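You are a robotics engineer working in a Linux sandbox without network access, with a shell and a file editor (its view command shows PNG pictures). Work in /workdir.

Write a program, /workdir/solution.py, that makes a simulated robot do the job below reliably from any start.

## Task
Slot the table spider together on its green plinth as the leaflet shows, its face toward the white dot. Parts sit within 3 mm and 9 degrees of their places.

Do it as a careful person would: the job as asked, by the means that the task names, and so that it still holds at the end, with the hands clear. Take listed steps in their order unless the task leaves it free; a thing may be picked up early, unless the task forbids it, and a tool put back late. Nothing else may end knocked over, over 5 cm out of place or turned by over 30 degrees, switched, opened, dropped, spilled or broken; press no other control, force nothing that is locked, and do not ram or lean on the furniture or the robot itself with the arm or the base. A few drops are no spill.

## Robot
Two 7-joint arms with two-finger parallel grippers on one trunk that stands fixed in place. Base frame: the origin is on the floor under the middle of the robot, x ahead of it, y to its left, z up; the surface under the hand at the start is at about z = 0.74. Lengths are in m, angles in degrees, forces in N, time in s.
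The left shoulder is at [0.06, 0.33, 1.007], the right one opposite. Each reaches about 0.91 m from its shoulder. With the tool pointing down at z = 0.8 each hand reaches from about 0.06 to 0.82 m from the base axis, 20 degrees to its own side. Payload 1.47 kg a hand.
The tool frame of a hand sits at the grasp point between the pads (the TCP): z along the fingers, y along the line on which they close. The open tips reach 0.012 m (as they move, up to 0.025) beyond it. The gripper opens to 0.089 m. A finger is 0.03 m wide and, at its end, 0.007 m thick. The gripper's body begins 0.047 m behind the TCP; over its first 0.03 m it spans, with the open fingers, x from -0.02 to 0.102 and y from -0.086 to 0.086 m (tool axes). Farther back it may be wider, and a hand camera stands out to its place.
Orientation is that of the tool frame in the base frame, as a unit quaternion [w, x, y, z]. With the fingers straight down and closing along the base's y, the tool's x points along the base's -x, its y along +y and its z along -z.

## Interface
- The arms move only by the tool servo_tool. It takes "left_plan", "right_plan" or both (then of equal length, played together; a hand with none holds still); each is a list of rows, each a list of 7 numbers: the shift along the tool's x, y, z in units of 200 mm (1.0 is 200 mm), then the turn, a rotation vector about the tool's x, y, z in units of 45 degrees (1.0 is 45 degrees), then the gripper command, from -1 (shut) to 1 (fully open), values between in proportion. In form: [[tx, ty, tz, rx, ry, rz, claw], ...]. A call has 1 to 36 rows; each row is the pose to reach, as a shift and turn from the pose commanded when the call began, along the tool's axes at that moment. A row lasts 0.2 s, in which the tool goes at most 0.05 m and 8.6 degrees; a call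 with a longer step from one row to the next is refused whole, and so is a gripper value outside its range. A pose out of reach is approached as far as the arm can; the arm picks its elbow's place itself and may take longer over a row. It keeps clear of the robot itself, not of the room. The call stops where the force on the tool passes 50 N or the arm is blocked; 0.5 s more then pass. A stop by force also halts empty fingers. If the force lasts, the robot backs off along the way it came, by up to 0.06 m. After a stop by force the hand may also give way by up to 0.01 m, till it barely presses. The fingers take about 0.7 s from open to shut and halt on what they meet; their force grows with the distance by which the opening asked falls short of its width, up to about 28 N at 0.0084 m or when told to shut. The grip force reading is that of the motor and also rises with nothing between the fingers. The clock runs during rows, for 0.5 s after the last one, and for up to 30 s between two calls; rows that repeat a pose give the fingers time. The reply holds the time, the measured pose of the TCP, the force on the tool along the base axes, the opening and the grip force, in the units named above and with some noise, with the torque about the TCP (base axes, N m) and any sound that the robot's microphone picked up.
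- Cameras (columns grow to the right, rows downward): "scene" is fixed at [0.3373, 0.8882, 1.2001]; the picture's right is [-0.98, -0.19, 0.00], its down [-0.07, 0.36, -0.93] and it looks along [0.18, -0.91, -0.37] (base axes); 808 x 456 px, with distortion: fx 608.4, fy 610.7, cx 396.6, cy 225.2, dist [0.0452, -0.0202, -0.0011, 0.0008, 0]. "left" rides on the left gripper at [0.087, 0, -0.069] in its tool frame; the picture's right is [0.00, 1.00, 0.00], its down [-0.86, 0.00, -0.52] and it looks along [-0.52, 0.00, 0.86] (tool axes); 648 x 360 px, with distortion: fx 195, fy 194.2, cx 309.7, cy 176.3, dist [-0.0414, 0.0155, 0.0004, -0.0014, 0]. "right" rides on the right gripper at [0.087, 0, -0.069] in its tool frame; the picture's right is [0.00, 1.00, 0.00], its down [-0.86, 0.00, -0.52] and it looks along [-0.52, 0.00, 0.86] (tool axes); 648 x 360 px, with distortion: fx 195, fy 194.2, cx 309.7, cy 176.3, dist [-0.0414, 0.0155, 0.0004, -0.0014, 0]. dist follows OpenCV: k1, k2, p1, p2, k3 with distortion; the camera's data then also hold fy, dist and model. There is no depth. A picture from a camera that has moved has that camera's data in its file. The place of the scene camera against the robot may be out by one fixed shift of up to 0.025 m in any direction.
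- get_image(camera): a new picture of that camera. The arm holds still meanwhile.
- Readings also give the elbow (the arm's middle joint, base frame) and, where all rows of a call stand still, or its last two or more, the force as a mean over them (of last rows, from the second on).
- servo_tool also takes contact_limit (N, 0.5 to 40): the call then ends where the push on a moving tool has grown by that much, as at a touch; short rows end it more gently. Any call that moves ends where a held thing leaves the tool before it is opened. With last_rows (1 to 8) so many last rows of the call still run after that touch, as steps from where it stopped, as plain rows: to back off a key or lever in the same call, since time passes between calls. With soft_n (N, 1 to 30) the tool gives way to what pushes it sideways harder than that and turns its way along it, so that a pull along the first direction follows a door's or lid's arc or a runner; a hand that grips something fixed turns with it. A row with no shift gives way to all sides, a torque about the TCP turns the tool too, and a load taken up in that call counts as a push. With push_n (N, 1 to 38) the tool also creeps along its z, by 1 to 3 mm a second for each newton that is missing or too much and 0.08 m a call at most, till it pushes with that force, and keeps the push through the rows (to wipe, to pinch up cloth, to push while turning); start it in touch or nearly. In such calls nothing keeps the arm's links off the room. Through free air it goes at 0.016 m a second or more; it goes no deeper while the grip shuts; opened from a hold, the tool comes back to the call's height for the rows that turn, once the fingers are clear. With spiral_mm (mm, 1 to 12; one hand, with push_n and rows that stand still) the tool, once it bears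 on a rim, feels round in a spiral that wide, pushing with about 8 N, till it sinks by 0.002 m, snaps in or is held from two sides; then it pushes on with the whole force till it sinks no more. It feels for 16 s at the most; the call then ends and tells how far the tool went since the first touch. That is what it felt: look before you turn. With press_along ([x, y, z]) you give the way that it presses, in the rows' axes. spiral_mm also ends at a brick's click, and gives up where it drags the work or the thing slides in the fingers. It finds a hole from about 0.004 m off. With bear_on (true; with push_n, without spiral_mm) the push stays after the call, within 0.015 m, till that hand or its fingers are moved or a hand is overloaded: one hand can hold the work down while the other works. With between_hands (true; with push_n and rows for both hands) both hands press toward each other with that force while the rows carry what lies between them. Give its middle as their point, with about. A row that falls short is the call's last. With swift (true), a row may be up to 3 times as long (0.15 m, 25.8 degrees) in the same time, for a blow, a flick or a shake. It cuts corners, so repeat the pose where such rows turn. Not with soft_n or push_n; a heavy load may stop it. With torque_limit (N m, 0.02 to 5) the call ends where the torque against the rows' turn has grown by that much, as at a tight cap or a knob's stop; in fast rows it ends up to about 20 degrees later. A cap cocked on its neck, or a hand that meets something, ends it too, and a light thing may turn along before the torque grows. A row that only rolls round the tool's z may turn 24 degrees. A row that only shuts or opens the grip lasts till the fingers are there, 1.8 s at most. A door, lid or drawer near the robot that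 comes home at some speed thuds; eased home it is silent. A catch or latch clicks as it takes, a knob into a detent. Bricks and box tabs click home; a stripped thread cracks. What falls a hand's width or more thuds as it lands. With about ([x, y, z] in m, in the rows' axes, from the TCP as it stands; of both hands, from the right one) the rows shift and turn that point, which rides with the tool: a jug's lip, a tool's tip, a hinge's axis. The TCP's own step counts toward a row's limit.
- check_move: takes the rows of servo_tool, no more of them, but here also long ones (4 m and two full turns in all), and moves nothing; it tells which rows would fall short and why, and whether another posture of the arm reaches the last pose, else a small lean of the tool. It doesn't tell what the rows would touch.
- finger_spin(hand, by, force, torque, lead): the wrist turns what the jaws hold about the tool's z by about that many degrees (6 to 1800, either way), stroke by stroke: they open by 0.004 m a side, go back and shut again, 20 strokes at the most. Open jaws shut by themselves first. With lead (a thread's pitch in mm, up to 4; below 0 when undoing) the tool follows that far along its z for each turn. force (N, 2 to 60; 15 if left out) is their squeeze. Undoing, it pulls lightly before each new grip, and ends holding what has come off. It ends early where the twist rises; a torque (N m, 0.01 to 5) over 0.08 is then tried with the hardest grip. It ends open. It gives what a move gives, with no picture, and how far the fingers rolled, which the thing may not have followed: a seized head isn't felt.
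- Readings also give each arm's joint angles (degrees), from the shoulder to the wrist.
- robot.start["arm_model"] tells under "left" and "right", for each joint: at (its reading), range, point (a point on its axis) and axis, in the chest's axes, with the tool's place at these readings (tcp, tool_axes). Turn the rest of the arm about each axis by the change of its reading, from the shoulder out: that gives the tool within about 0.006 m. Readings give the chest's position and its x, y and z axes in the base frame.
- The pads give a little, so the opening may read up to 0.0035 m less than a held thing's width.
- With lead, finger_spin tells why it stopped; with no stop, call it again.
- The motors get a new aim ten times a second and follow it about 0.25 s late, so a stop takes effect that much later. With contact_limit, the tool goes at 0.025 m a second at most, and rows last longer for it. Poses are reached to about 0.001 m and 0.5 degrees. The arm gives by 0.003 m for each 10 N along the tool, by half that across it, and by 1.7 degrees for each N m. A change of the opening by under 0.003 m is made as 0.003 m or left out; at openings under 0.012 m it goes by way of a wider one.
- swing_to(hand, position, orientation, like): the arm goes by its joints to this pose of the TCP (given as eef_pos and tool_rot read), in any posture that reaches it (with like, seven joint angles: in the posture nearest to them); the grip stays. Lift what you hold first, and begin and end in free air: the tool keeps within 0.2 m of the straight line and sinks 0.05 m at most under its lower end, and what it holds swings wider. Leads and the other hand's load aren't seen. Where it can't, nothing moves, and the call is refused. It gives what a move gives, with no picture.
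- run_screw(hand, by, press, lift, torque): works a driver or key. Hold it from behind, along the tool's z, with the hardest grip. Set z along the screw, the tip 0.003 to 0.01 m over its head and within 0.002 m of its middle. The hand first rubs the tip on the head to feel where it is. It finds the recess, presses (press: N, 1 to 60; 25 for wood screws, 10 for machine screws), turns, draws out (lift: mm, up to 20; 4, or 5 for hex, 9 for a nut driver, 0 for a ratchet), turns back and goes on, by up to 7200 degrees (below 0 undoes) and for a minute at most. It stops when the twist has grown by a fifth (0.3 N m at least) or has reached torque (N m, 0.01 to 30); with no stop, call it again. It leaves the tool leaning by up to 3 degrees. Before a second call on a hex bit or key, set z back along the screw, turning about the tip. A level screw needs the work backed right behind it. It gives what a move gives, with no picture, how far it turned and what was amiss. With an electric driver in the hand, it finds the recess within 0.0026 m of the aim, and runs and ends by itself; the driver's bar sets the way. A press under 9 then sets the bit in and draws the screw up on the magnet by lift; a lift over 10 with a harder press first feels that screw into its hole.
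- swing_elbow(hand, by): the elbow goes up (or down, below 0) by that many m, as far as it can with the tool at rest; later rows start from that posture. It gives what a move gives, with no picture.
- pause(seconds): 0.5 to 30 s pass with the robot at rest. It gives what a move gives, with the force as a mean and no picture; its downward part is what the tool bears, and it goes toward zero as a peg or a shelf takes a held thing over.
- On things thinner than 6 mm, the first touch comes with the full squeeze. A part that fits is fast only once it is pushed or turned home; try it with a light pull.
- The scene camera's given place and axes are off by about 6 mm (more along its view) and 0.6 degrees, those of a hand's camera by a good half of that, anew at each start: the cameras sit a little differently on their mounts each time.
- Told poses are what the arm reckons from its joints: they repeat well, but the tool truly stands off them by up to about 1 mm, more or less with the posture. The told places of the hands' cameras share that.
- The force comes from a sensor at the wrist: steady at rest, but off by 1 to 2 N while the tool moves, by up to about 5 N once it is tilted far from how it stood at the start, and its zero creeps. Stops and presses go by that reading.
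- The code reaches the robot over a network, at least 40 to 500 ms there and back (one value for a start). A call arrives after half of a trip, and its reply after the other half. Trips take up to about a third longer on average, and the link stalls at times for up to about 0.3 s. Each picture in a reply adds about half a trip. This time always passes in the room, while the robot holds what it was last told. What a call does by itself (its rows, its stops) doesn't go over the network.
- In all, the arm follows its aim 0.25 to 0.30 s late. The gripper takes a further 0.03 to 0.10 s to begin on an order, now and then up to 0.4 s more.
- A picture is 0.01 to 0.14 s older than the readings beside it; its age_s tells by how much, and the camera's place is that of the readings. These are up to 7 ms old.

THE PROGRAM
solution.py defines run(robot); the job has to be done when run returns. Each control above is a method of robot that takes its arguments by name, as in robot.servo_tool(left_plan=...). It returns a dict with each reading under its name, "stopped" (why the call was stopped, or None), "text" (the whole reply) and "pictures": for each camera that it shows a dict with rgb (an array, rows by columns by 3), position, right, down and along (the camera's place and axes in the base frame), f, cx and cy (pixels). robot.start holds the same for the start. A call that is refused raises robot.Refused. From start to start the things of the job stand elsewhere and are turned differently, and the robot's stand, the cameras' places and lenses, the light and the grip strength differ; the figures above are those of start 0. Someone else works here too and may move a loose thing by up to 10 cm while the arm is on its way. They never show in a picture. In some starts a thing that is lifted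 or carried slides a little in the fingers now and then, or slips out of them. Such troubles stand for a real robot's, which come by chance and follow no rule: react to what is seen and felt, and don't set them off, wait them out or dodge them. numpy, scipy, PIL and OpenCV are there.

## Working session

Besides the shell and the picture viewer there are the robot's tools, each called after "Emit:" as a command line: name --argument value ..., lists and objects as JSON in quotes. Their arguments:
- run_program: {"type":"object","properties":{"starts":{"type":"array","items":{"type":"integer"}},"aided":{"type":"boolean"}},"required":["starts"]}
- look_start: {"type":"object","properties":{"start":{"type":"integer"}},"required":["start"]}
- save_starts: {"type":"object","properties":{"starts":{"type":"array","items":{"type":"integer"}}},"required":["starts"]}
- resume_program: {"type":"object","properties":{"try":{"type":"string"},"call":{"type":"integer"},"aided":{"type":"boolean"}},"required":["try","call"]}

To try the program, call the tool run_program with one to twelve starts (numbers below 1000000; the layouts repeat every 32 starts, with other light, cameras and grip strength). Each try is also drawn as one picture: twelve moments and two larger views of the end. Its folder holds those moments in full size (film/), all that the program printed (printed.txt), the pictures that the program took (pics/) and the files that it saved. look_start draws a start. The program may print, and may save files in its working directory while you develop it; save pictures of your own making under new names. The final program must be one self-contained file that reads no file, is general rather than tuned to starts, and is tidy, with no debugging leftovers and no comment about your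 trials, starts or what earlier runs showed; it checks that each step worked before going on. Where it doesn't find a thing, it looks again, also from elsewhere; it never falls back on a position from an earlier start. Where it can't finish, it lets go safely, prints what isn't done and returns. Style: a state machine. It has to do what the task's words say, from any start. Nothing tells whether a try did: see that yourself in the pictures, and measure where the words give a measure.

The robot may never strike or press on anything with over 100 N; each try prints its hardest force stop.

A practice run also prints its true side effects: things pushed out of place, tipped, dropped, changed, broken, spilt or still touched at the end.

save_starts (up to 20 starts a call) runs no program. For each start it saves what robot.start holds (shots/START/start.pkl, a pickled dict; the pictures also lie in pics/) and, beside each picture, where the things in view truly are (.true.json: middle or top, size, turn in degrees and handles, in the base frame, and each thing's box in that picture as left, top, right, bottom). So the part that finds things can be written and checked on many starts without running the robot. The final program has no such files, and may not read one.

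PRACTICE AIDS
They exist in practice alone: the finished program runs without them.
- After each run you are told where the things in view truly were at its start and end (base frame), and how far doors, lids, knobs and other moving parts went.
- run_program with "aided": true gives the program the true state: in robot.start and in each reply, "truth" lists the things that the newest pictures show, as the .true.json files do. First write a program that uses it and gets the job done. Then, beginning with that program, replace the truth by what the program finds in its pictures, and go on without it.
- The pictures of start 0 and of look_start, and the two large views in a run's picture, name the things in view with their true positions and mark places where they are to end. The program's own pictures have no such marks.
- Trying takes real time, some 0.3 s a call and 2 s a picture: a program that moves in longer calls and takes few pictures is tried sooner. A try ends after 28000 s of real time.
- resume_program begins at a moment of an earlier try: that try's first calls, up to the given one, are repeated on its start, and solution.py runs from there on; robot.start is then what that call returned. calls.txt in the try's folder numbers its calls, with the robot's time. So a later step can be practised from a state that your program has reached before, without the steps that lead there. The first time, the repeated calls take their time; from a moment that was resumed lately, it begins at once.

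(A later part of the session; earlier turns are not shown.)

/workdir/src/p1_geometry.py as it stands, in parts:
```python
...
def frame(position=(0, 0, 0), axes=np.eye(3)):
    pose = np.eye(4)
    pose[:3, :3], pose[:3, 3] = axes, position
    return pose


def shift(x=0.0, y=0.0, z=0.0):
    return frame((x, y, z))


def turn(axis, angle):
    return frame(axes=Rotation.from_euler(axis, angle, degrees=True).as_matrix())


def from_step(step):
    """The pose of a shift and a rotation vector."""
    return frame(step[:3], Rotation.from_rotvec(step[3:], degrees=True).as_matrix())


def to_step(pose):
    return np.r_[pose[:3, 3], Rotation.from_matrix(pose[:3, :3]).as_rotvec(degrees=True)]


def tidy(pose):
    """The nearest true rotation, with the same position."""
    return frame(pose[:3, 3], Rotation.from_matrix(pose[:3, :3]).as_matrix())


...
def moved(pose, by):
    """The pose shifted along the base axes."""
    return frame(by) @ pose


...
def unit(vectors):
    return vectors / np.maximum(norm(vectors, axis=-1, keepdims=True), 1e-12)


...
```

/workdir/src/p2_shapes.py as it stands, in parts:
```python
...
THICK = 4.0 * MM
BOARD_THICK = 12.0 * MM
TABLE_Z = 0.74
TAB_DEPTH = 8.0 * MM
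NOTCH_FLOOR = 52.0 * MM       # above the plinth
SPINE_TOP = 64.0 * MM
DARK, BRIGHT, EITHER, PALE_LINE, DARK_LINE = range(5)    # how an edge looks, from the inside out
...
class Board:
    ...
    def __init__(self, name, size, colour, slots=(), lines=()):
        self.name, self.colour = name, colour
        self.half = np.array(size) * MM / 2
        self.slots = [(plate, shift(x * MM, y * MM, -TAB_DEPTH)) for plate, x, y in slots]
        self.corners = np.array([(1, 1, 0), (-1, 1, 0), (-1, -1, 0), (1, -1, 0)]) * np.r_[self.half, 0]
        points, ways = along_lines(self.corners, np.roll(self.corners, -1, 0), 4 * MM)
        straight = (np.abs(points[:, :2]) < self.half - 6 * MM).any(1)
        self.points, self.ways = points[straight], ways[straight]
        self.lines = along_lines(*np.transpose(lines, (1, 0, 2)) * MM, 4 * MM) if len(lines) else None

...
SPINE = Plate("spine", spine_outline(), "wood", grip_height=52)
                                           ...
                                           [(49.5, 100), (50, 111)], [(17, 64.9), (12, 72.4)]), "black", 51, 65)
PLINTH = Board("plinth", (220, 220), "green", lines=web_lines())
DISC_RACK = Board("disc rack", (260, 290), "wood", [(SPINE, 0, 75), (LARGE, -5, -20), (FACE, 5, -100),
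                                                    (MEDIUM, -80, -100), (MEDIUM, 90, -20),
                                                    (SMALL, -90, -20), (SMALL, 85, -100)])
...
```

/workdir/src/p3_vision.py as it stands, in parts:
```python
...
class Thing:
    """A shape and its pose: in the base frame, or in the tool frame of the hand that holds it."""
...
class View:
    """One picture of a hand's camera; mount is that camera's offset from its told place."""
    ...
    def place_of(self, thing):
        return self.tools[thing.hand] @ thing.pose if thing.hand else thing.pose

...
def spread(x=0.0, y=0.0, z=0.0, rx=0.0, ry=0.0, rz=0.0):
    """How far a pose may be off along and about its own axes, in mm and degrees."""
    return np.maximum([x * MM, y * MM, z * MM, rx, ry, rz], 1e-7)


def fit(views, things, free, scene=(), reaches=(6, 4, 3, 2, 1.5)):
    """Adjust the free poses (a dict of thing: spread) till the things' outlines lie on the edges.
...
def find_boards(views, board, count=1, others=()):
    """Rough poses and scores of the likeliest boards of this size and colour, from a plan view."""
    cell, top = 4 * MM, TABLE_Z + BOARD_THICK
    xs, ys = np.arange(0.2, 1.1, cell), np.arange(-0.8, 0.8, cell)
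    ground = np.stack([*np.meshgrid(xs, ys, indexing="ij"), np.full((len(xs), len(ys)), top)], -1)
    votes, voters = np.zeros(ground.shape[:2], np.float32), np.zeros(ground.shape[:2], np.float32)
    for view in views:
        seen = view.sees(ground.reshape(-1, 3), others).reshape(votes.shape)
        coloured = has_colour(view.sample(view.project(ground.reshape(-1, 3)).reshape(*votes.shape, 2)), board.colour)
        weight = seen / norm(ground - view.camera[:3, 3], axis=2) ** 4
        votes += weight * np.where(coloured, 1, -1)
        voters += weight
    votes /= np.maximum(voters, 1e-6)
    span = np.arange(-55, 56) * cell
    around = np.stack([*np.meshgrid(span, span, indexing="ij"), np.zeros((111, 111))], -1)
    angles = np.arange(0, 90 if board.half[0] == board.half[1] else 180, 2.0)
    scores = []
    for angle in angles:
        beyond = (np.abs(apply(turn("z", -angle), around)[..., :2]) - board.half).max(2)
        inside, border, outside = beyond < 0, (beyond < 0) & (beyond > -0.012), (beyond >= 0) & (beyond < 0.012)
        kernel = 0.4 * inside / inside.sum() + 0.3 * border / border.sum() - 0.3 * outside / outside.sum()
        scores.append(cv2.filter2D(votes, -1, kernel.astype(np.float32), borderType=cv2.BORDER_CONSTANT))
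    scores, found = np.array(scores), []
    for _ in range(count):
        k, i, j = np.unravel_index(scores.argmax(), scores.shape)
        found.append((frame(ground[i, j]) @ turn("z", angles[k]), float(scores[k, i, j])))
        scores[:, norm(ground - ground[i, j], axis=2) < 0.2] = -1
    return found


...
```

View /workdir/dev/a.png

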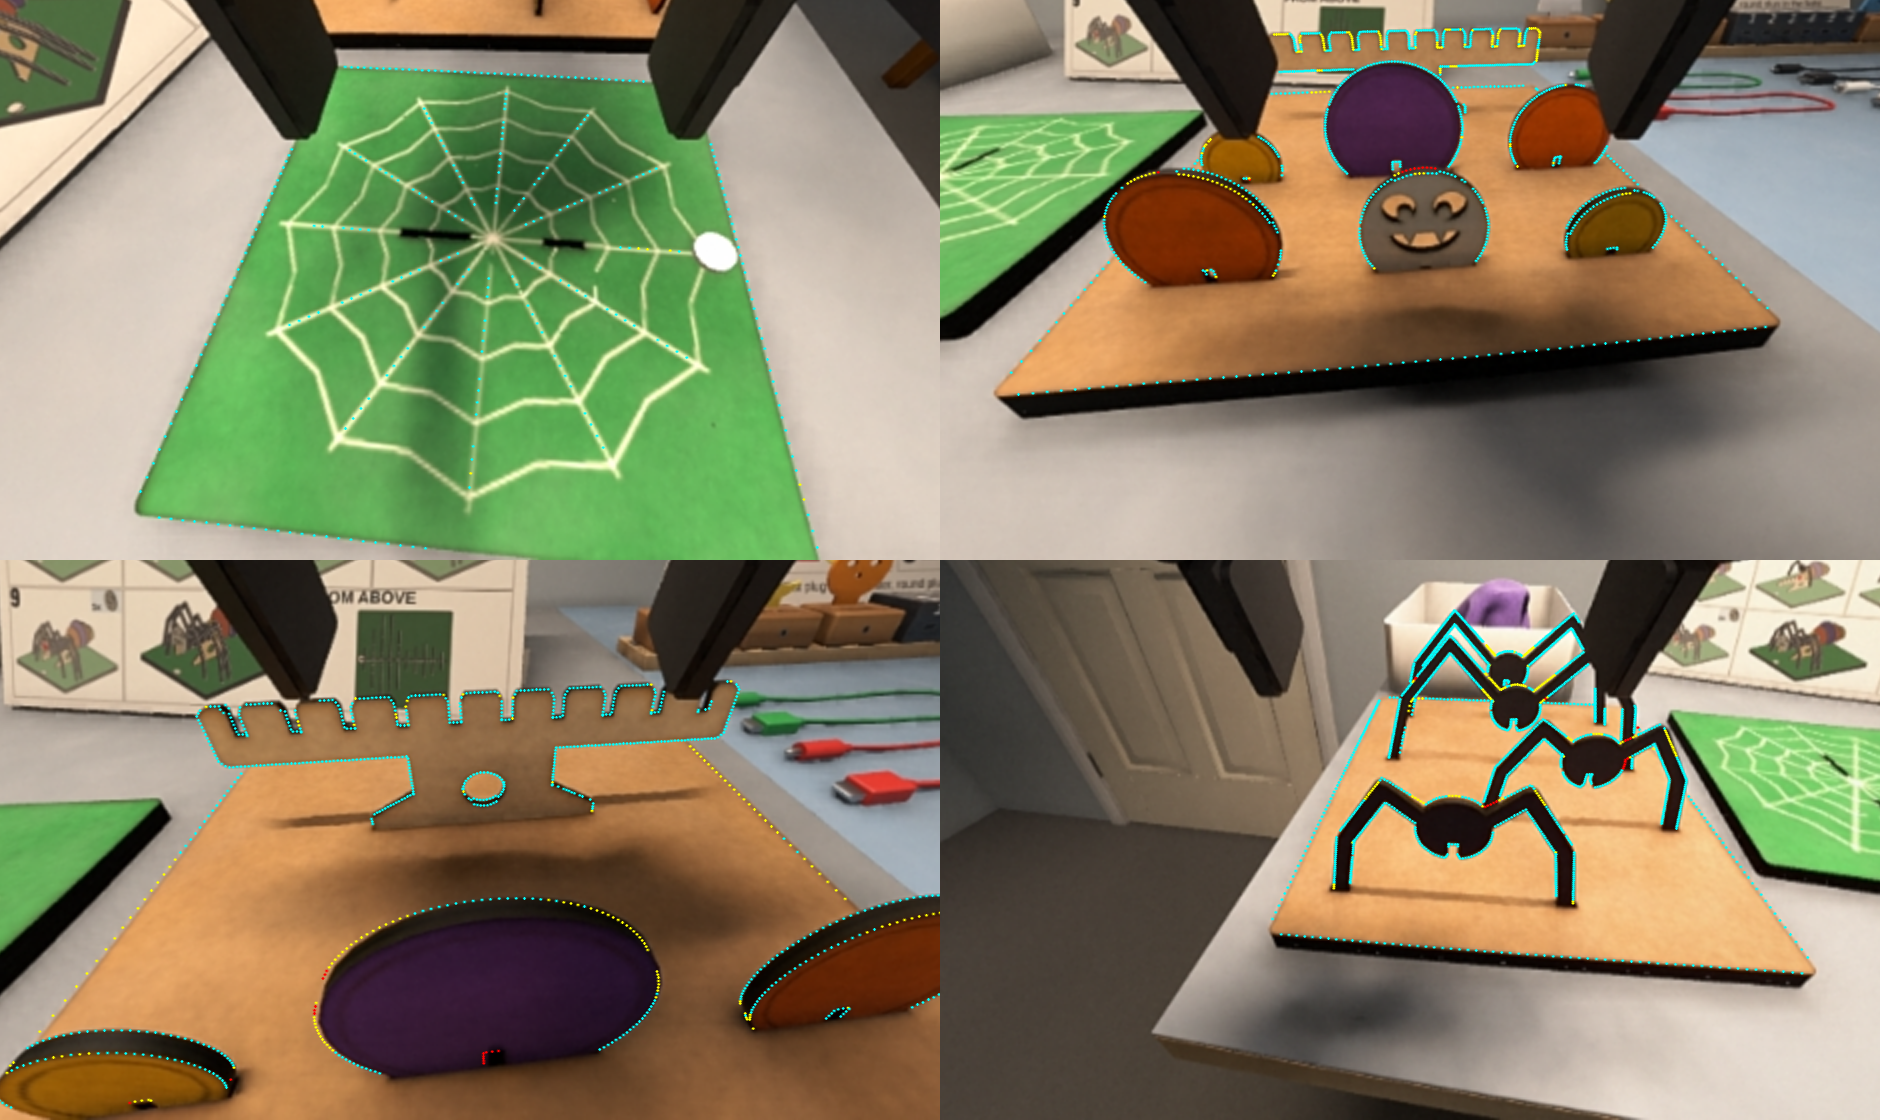

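```bash
cd /workdir/src; python3 - <<'E'
s=open('p2_shapes.py').read()
s=s.replace("""BOARD_THICK = 12.0 * MM
""","").replace("""TAB_DEPTH = 8.0 * MM
""","""TAB_DEPTH = 8.0 * MM
RACK_DEPTH = 9.0 * MM
""")
s=s.replace("self.half = np.array(size) * MM / 2","self.half, self.thick = np.array(size[:2]) * MM / 2, size[2] * MM")
s=s.replace("y * MM, -TAB_DEPTH","y * MM, -RACK_DEPTH").replace("BOARD_THICK","self.thick")
s=s.replace("(220, 220)","(220, 220, 12)").replace("(260, 290)","(260, 290, 13)")
open('p2_shapes.py','w').write(s)
s=open('p3_vision.py').read()
s=s.replace("TABLE_Z + BOARD_THICK","TABLE_Z + board.thick")
open('p3_vision.py','w').write(s)
E
cat > p4_arms.py <<'E'
# ---------------------------------------------------------------------------------------------
# Moving
# ---------------------------------------------------------------------------------------------
HANDS = ("left", "right")
SIDE = {"left": 1.0, "right": -1.0}
OTHER = {"left": "right", "right": "left"}
FULL_GAP = 0.0888
POINTING_DOWN = frame(axes=np.diag([-1.0, 1.0, -1.0]))


class Trouble(Exception):
    """A step did not work out."""


def tool_pose(position, yaw, pitch=0.0):
    """Fingers down, the camera looking toward yaw; a pitch lifts the fingers that way."""
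    return frame(position) @ turn("z", yaw) @ turn("y", -pitch) @ POINTING_DOWN


class Arms:
    """Both arms: keeps the commanded poses, the newest readings and the cameras' offsets."""

    def __init__(self, robot):
        self.robot, self.reading = robot, robot.start
        self.aim = {hand: self.pose(hand) for hand in HANDS}
        self.opening = {hand: self.gap(hand) for hand in HANDS}
        self.mount = {hand: Thing(None, np.eye(4)) for hand in HANDS}

    def pose(self, hand):
        quaternion = np.roll(self.reading[f"{hand}_tool_rot"], -1)
        return frame(self.reading[f"{hand}_eef_pos"], Rotation.from_quat(quaternion).as_matrix())

    def gap(self, hand):
        return self.reading[f"{hand}_finger_gap"]

    def force(self, hand):
        return np.array(self.reading[f"{hand}_force"])

    def rest(self, seconds=0.5):
        self.reading = self.robot.pause(seconds=seconds)

    def look(self, hand):
        picture = self.robot.get_image(camera=hand)["pictures"][hand]
        return View(picture, hand, self.mount[hand], {h: self.pose(h) for h in HANDS}, {h: self.gap(h) for h in HANDS})

    def play(self, hand, poses, **options):
        """Run one row for each pose. Returns why the call was stopped, or None."""
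        start, claw = self.aim[hand], np.clip(2 * self.opening[hand] / FULL_GAP - 1, -1, 1)
        rows = [[*(to_step(inv(start) @ pose) / np.repeat([0.2, 45.0], 3)).tolist(), float(claw)] for pose in poses]
        self.reading = self.robot.servo_tool(**{f"{hand}_plan": rows}, **options)
        stopped, reached = self.reading["stopped"], self.pose(hand)
        self.aim[hand] = tidy(poses[-1])
        miss = to_step(inv(poses[-1]) @ reached)
        if stopped and "row's line" in stopped:
            way = unit(poses[-1][:3, 3] - start[:3, 3])
            self.aim[hand] = frame(start[:3, 3] + way * (way @ (reached - start)[:3, 3]), poses[-1][:3, :3])
        elif stopped or norm(miss[:3]) > 6 * MM or norm(miss[3:]) > 2.5:
            self.aim[hand] = reached
            stopped = stopped or "fell short"
        return stopped

    def move(self, hand, *goals, step=0.035, settle=1, **options):
        """Go straight from goal to goal, at most step a row. Returns why it stopped, or None."""
        poses, last = [], self.aim[hand]
        for goal in goals:
            change = to_step(inv(last) @ goal)
            count = int(max(norm(change[:3]) / step, norm(change[3:]) / 8.0) + 0.999) or 1
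            poses += [last @ from_step(change * (i + 1) / count) for i in range(count)]
            last = goal
        poses += [last] * settle
        for i in range(0, len(poses), 36):
            stopped = self.play(hand, poses[i:i + 36], **options)
            if stopped:
                return stopped
        return None

    def grip(self, hand, opening):
        self.opening[hand] = opening
        self.play(hand, [self.aim[hand]] * 3)


E
cat > /workdir/dev/dbg.py <<'E'
import pickle
np.set_printoptions(precision=2,suppress=True,linewidth=200)
LOG=[]
def ps(T):
    e=Rotation.from_matrix(T[:3,:3]).as_euler('xyz',degrees=True); return f"[{T[0,3]*1000:.2f} {T[1,3]*1000:.2f} {T[2,3]*1000:.2f} | {e[0]:.2f} {e[1]:.2f} {e[2]:.2f}]"
class Spy:
    def __init__(s,r): s.r=r; s.start=r.start; s.Refused=r.Refused; s.last=r.start; s.truth=r.start.get('truth'); s.n=0
    def __getattr__(s,k):
        f=getattr(s.r,k)
        def g(**a):
            o=f(**a); s.n+=1
            if 'left_eef_pos' in o: s.last=o
            if k=='get_image':
                p=dict(o['pictures'][a['camera']]); p['cam']=a['camera']; p['tag']=str(s.n); p['truth']=o.get('truth'); s.truth=o.get('truth')
                p['last']={k:v for k,v in s.last.items() if k not in('pictures','arm_model','truth')}; LOG.append(p)
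            return o
        return g
    def tr(s,*names):
        return [(t['name'],t['centre'],t['yaw'],t['tilt']) for t in s.truth or [] if any(n in t['name'] for n in names) and 'centre' in t]
def dump(): pickle.dump(LOG,open('views.pkl','wb'))
E
cd /workdir; cat > dev/ex5.py <<'E'
def run(robot):
    robot=Spy(robot); A=Arms(robot)
    try: go(robot,A)
    finally: dump()
def go(robot,A):
    A.mount['left'].pose=from_step(np.array([2.83e-3,0.19e-3,-2.99e-3,-0.08,-0.13,0.07])); A.mount['right'].pose=from_step(np.array([-2.05e-3,2.12e-3,10.39e-3,-0.22,0.42,-0.21]))
    h='right'
    def st(tag=''): print('   ',tag,'pos',A.pose(h)[:3,3]*1000,'err',(A.pose(h)-A.aim[h])[:3,3]*1000,'F',A.force(h),'T',A.reading[h+'_torque'],'gap',A.gap(h),A.reading[h+'_finger_force'],(A.reading['stopped'] or '')[:70])
    A.move('left',tool_pose((0.42,0.35,1.05),30))
    sp=Thing(SPINE,shift(0.638,-0.257,0.744)@turn('z',-92))
    rack=Thing(DISC_RACK,shift(0.563,-0.255,0.753)@turn('z',-92))
    A.opening[h]=0.03
    G=shift(0,0,0.052+0.0245)@POINTING_DOWN
    A.move(h,moved(sp.pose@G,(-0.05,0,0.08))); v1=A.look(h)
    A.move(h,moved(sp.pose@G,(0,0,0.04))); v2=A.look(h)
    print(fit([v1,v2],[sp],{sp:spread(3,3,1,1,1,2)},[rack]).values(),ps(sp.pose))
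    A.move(h,sp.pose@G,step=0.01); v=A.look(h); st()
    print(fit([v],[sp],{sp:spread(.3,3,.3,.3,.1,2)},[rack]).values(),ps(sp.pose))
    held=Thing(SPINE,inv(v.tools[h])@sp.pose,h); print('before grip',ps(held.pose))
    A.grip(h,0); st()
    A.move(h,moved(A.aim[h],(0,0,0.015)),step=0.005); A.move(h,moved(A.aim[h],(0,0,0.1)))
    P=Thing(PLINTH,shift(0.578,0.024,0.752)@turn('z',-4.3))
    A.move(h,moved(P.pose@G,(0,0,0.1)),moved(P.pose@G,(0,0,0.004)))
    def measure():
        v=A.look(h)
        r=fit([v],[P,held],{P:spread(3,3,1,.3,.3,1),held:spread(.3,1,.3,.3,.1,1)},[P,held],reaches=(4,3,2,1.5))
        rel=inv(P.pose)@v.place_of(held)
        print('rel',ps(rel),'P',ps(P.pose),'held',ps(held.pose),np.round(r[P],2),np.round(r[held],2),'cam-aim',(v.tools[h]-A.aim[h])[:3,3]*1000,'eef-aim',(A.pose(h)-A.aim[h])[:3,3]*1000)
        return v,rel
    measure()
    for d in [(0,0,0),(0,0.3,0),(0,0.3,0),(0,0.3,0),(0,-0.3,0),(0,-0.3,0),(0,-1,0),(1,0,0),(-1,0,0),(0,0.7,0),(0,0,-2)]:
        A.move(h,moved(A.aim[h],np.array(d)*MM)); print(d,end=' '); measure()
    for i in range(3):
        v,rel=measure()
        want=P.pose@shift(0,0,0.002)
        A.move(h,A.aim[h]@inv(v.tools[h])@want@inv(held.pose))
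    measure()
    print(A.move(h,moved(A.aim[h],(0,0,-0.013)),step=0.002,settle=0,contact_limit=6)); st(); measure(); print(robot.tr('spine','plinth'))
    for i in range(3):
        print(A.move(h,moved(A.aim[h],(-0.006,0,0)),step=0.003,contact_limit=20)); st()
    measure(); print(robot.tr('spine','plinth'))
    A.move(h,moved(A.aim[h],(0,0,0.002)),step=0.003); st('pull'); A.move(h,moved(A.aim[h],(0,0,-0.002)),step=0.003); st()
    for g in (0.006,0.009,0.012,0.02): A.grip(h,g); st(g)
    A.move(h,moved(A.aim[h],(0,0,0.05))); A.look(h); print(robot.tr('spine','plinth'))
E
cat src/p[1-4]*.py dev/dbg.py dev/ex5.py > solution.py
```

```text
(no output)
```

Emit:
run_program --starts '[2]' --aided true

```text
start 2: the program ran to its end; ended at 49 s after 55 calls; force stops 0; side effects: none; picture: runs/009_start2/film.png
truly, at the start (base frame, m): web plinth middle [0.577, 0.023, 0.747], turned -95.0 degrees; spider spine middle [0.638, -0.257, 0.78], turned -92.0 degrees; spider face middle [0.463, -0.256, 0.771], turned -92.0 degrees; short leg pair middle [0.426, 0.327, 0.786], turned -87.0 degrees; long leg pair middle [0.563, 0.295, 0.799], turned -87.0 degrees; long leg pair middle [0.643, 0.3, 0.799], turned -87.0 degrees; short leg pair middle [0.495, 0.251, 0.786], turned -87.0 degrees; small body disc middle [0.461, -0.336, 0.765], turned -92.0 degrees; medium body disc middle [0.466, -0.171, 0.773], turned -92.0 degrees; large body disc middle [0.543, -0.249, 0.78], turned -92.0 degrees; medium body disc middle [0.54, -0.344, 0.773], turned -92.0 degrees; small body disc middle [0.546, -0.164, 0.765], turned -92.0 degrees; disc rack middle [0.563, -0.255, 0.746], turned -92.0 degrees; leg rack middle [0.543, 0.294, 0.746], turned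 -87.0 degrees
truly, at the end (base frame, m): web plinth middle [0.577, 0.023, 0.747], turned -95.0 degrees; spider spine middle [0.559, 0.023, 0.788], turned -5.0 degrees; spider face middle [0.463, -0.256, 0.771], turned -92.0 degrees; short leg pair middle [0.426, 0.327, 0.786], turned -87.0 degrees; long leg pair middle [0.563, 0.295, 0.799], turned -87.0 degrees; long leg pair middle [0.643, 0.3, 0.799], turned -87.0 degrees; short leg pair middle [0.495, 0.251, 0.786], turned -87.0 degrees; small body disc middle [0.461, -0.336, 0.765], turned -92.0 degrees; medium body disc middle [0.466, -0.171, 0.773], turned -92.0 degrees; large body disc middle [0.543, -0.249, 0.78], turned -92.0 degrees; medium body disc middle [0.54, -0.344, 0.773], turned -92.0 degrees; small body disc middle [0.546, -0.164, 0.765], turned -92.0 degrees; leg rack middle [0.543, 0.294, 0.746], turned -87.0 degrees; disc rack middle [0.563, -0.255, 0.746], turned -92.0 degrees; spider leaflet middle [0.881, -0.112, 0.873], turned -104.0 degrees; purple baby t-shirt middle [0.843, 0.321, 0.776], its own corners (two of the hem, then the upper outer ends) [[0.807, 0.376, 0.746], [0.822, 0.337, 0.746], [0.793, 0.242, 0.749], [0.936, 0.357, 0.745]], the middle of its top edge [0.888, 0.241, 0.753], 25% lying open
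 2.14 | 0.13 0.07 0.02] P [577.64 23.83 751.13 | 0.11 -0.14 -4.18] held [-0.08 -0.44 77.22 | 179.63 -0.25 179.76] [  1. 233.] [  0.8 388. ] cam-aim [0.3  0.11 0.46] eef-aim [-0.28 -0.06  0.18]
rel [-0.11 0.07 2.12 | 0.14 0.09 0.02] P [577.61 23.75 751.13 | 0.11 -0.14 -4.18] held [-0.07 -0.44 77.23 | 179.64 -0.26 179.76] [  1. 234.] [  0.81 390.  ] cam-aim [ 0.27 -0.09  0.59] eef-aim [-0.21 -0.16  0.31]
stopped in row 6 (right hand): the force on the tool changed by as much as was asked; the commanded pose now lies on the row's line, as far along as the tool got
     pos [577.   23.6 826.6] err [0.29 0.04 0.  ] F [-0.2  0.1 -0.2] T [-0.02, -0.02, 0.01] gap 0.0041 26.3 stopped in row 6 (right hand): the force on the tool changed by as muc
rel [0.33 0.31 -1.63 | -0.05 0.14 0.05] P [577.58 24.04 751.20 | 0.11 -0.12 -4.21] held [-0.05 -0.64 77.23 | 179.44 -0.28 179.74] [  1. 234.] [  0.78 377.  ] cam-aim [0.8 0.6 0.2] eef-aim [0.29 0.04 0.  ]
[('web plinth', [0.577, 0.023, 0.747], -95.0, 0), ('spider spine', [0.578, 0.023, 0.788], -5.0, 0)]
None
     pos [570.6  23.2 826.6] err [-0.11 -0.36  0.  ] F [-0.2 -0.1  0.1] T [0.0, -0.05, 0.01] gap 0.0041 25.9 
None
     pos [564.3  23.5 826.6] err [-0.41 -0.06  0.  ] F [-0.5  0.  -0.5] T [0.02, -0.05, 0.0] gap 0.0041 25.5 
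None
     pos [558.6  23.4 826.6] err [-0.11 -0.16  0.  ] F [-0.1  0.1  0. ] T [-0.02, -0.03, 0.01] gap 0.0041 25.5 
rel [-18.16 -1.33 -1.48 | 0.06 0.12 -0.02] P [577.56 23.74 750.99 | 0.10 -0.11 -4.19] held [-0.03 -0.54 77.25 | 179.56 -0.30 179.77] [  1. 257.] [  0.89 387.  ] cam-aim [ 0.22 -0.06  0.13] eef-aim [-0.11 -0.16  0.  ]
[('web plinth', [0.577, 0.023, 0.747], -95.0, 0), ('spider spine', [0.559, 0.023, 0.788], -5.0, 0)]
    pull pos [558.7  23.4 828.7] err [-0.01 -0.16  0.1 ] F [-0.2  0.  -0.4] T [0.01, -0.04, 0.01] gap 0.0041 26.5 
     pos [558.6  23.3 826.6] err [-0.11 -0.26  0.  ] F [-0.1  0.1 -0.2] T [-0.02, 0.03, 0.01] gap 0.0041 25.6 
    0.006 pos [558.7  23.3 826.7] err [-0.01 -0.26  0.1 ] F [-0.6  0.2 -0.5] T [-0.02, -0.1, 0.0] gap 0.0053 0.0 
    0.009 pos [558.7  23.3 826.7] err [-0.01 -0.26  0.1 ] F [-0.5  0.2 -0.3] T [-0.02, -0.09, 0.0] gap 0.0088 0.1 
    0.012 pos [558.7  23.3 826.7] err [-0.01 -0.26  0.1 ] F [-0.5  0.2 -0.4] T [-0.03, -0.09, 0.0] gap 0.0116 0.1 
    0.02 pos [558.7  23.3 826.7] err [-0.01 -0.26  0.1 ] F [-0.5  0.2 -0.6] T [-0.02, -0.08, 0.0] gap 0.0196 0.1 
[('web plinth', [0.577, 0.023, 0.747], -95.0, 0), ('spider spine', [0.559, 0.023, 0.788], -5.0, 0)]
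```

```bash
cd /workdir; cat $(ls -d runs/* | tail -1)/printed.txt | cut -c1-260 | head -22
```

```text
dict_values([(np.float64(0.928714859437751), 996)]) [639.91 -255.96 742.20 | 0.17 0.09 -91.40]
     pos [ 639.2 -256.2  818.6] err [-0.48 -0.12 -0.1 ] F [-0.7 -0.1  0. ] T [0.01, -0.1, 0.01] gap 0.0304 0.0 
dict_values([(np.float64(0.9251207729468599), 414)]) [638.95 -256.06 742.12 | -0.36 0.12 -91.40]
before grip [-0.21 -0.96 76.33 | 179.63 -0.08 179.87]
     pos [ 639.2 -256.3  818.7] err [-0.48 -0.22 -0.  ] F [-0.5 -0.1  0.1] T [0.01, -0.06, 0.0] gap 0.0041 26.0 
rel [0.67 0.43 4.76 | -0.11 0.10 0.03] P [577.51 23.63 750.85 | 0.11 -0.14 -4.20] held [-0.23 -0.18 76.47 | 179.86 -0.09 179.76] [  1. 237.] [  0.85 403.  ] cam-aim [-0.2   0.01 -0.42] eef-aim [-0.6  0.  -0.2]
(0, 0, 0) rel [0.85 0.40 4.95 | -0.21 0.10 0.02] P [577.54 23.64 750.86 | 0.12 -0.14 -4.20] held [-0.22 -0.32 76.58 | 179.75 -0.09 179.76] [  1. 238.] [  0.85 387.  ] cam-aim [ 0.01  0.11 -0.1 ] eef-aim [-0.5  0.   0. ]
(0, 0.3, 0) rel [0.82 0.38 4.84 | -0.21 0.10 0.02] P [577.54 23.66 750.88 | 0.12 -0.13 -4.20] held [-0.21 -0.32 76.66 | 179.75 -0.10 179.76] [  1. 238.] [  0.84 388.  ] cam-aim [ 0.01 -0.19 -0.11] eef-aim [-0.6 -0.3  0. ]
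(0, 0.3, 0) rel [0.80 0.32 4.77 | -0.28 0.12 0.02] P [577.47 23.63 750.88 | 0.12 -0.13 -4.20] held [-0.21 -0.40 76.74 | 179.69 -0.11 179.76] [  1. 238.] [  0.83 386.  ] cam-aim [-0.09 -0.49 -0.11] eef-aim [-0.6 -0.6  0. ]
(0, 0.3, 0) rel [1.15 1.35 4.56 | -0.19 0.11 0.02] P [577.74 23.97 751.11 | 0.11 -0.12 -4.18] held [-0.20 -0.27 76.82 | 179.78 -0.12 179.77] [  1. 237.] [  0.79 388.  ] cam-aim [ 0.61  0.44 -0.01] eef-aim [ 0.  -0.  -0.2]
(0, -0.3, 0) rel [1.19 1.37 4.53 | -0.16 0.14 0.02] P [577.72 23.99 751.07 | 0.11 -0.15 -4.18] held [-0.20 -0.24 76.89 | 179.80 -0.13 179.76] [  1. 237.] [  0.79 391.  ] cam-aim [ 0.62  0.74 -0.  ] eef-aim [ 0.   0.2 -0.2]
(0, -0.3, 0) rel [0.81 0.43 4.44 | -0.09 0.16 0.03] P [577.82 23.75 751.10 | 0.11 -0.13 -4.21] held [-0.20 -0.14 76.94 | 179.88 -0.14 179.75] [  1. 238.] [  0.84 404.  ] cam-aim [ 0.29 -0.21 -0.03] eef-aim [-0.7 -0.6 -0.3]
(0, -1, 0) rel [1.29 -1.10 4.36 | -0.37 0.18 0.01] P [577.58 23.71 751.02 | 0.12 -0.12 -4.18] held [-0.19 -0.48 76.96 | 179.61 -0.15 179.76] [  1. 240.] [  0.86 388.  ] cam-aim [ 0.48 -0.48 -0.15] eef-aim [-0.1 -0.7 -0.3]
(1, 0, 0) rel [2.68 -0.41 4.43 | -0.40 0.17 0.02] P [577.68 23.65 750.95 | 0.11 -0.14 -4.19] held [-0.16 -0.53 77.01 | 179.57 -0.16 179.77] [  1. 239.] [  0.83 386.  ] cam-aim [ 1.02  0.11 -0.1 ] eef-aim [ 0.3  0.  -0.1]
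(-1, 0, 0) rel [1.27 -1.14 4.32 | -0.43 0.19 0.02] P [577.66 23.80 751.04 | 0.12 -0.14 -4.18] held [-0.16 -0.56 77.04 | 179.54 -0.18 179.76] [  1. 240.] [  0.85 389.  ] cam-aim [ 0.52 -0.36 -0.1 ] eef-aim [-0.2 -0.5 -0.1]
(0, 0.7, 0) rel [0.88 0.31 4.31 | -0.30 0.20 0.05] P [577.58 23.68 751.32 | 0.12 -0.15 -4.19] held [-0.15 -0.40 77.09 | 179.67 -0.19 179.76] [  1. 238.] [  0.83 391.  ] cam-aim [0.14 0.15 0.22] eef-aim [-0.4  0.  -0.2]
(0, 0, -2) rel [0.97 0.24 2.18 | -0.25 0.22 0.03] P [577.39 23.90 751.15 | 0.12 -0.13 -4.20] held [-0.14 -0.34 77.14 | 179.72 -0.21 179.76] [  1. 240.] [  0.83 391.  ] cam-aim [ 0.09  0.22 -0.03] eef-aim [-0.2  0.  -0.2]
rel [0.98 0.29 2.22 | -0.22 0.23 0.03] P [577.37 23.89 751.19 | 0.13 -0.12 -4.19] held [-0.12 -0.30 77.16 | 179.75 -0.22 179.76] [  1. 240.] [  0.84 391.  ] cam-aim [0.1  0.22 0.07] eef-aim [-0.2  0.  -0.2]
rel [-0.33 -0.42 2.26 | -0.35 0.24 0.03] P [577.66 23.90 751.17 | 0.12 -0.15 -4.17] held [-0.11 -0.46 77.18 | 179.62 -0.23 179.76] [  1. 234.] [  0.84 390.  ] cam-aim [0.35 0.26 0.32] eef-aim [-0.17 -0.01  0.02]
rel [-0.12 0.08 2.14 | 0.13 0.07 0.02] P [577.64 23.83 751.13 | 0.11 -0.14 -4.18] held [-0.08 -0.44 77.22 | 179.63 -0.25 179.76] [  1. 233.] [  0.8 388. ] cam-aim [0.3  0.11 0.46] eef-aim [-0.28 -0.06  0.18]
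rel [-0.11 0.07 2.12 | 0.14 0.09 0.02] P [577.61 23.75 751.13 | 0.11 -0.14 -4.18] held [-0.07 -0.44 77.23 | 179.64 -0.26 179.76] [  1. 234.] [  0.81 390.  ] cam-aim [ 0.27 -0.09  0.59] eef-aim [-0.21 -0.16  0.31]
stopped in row 6 (right hand): the force on the tool changed by as much as was asked; the commanded pose now lies on the row's line, as far along as the tool got
```

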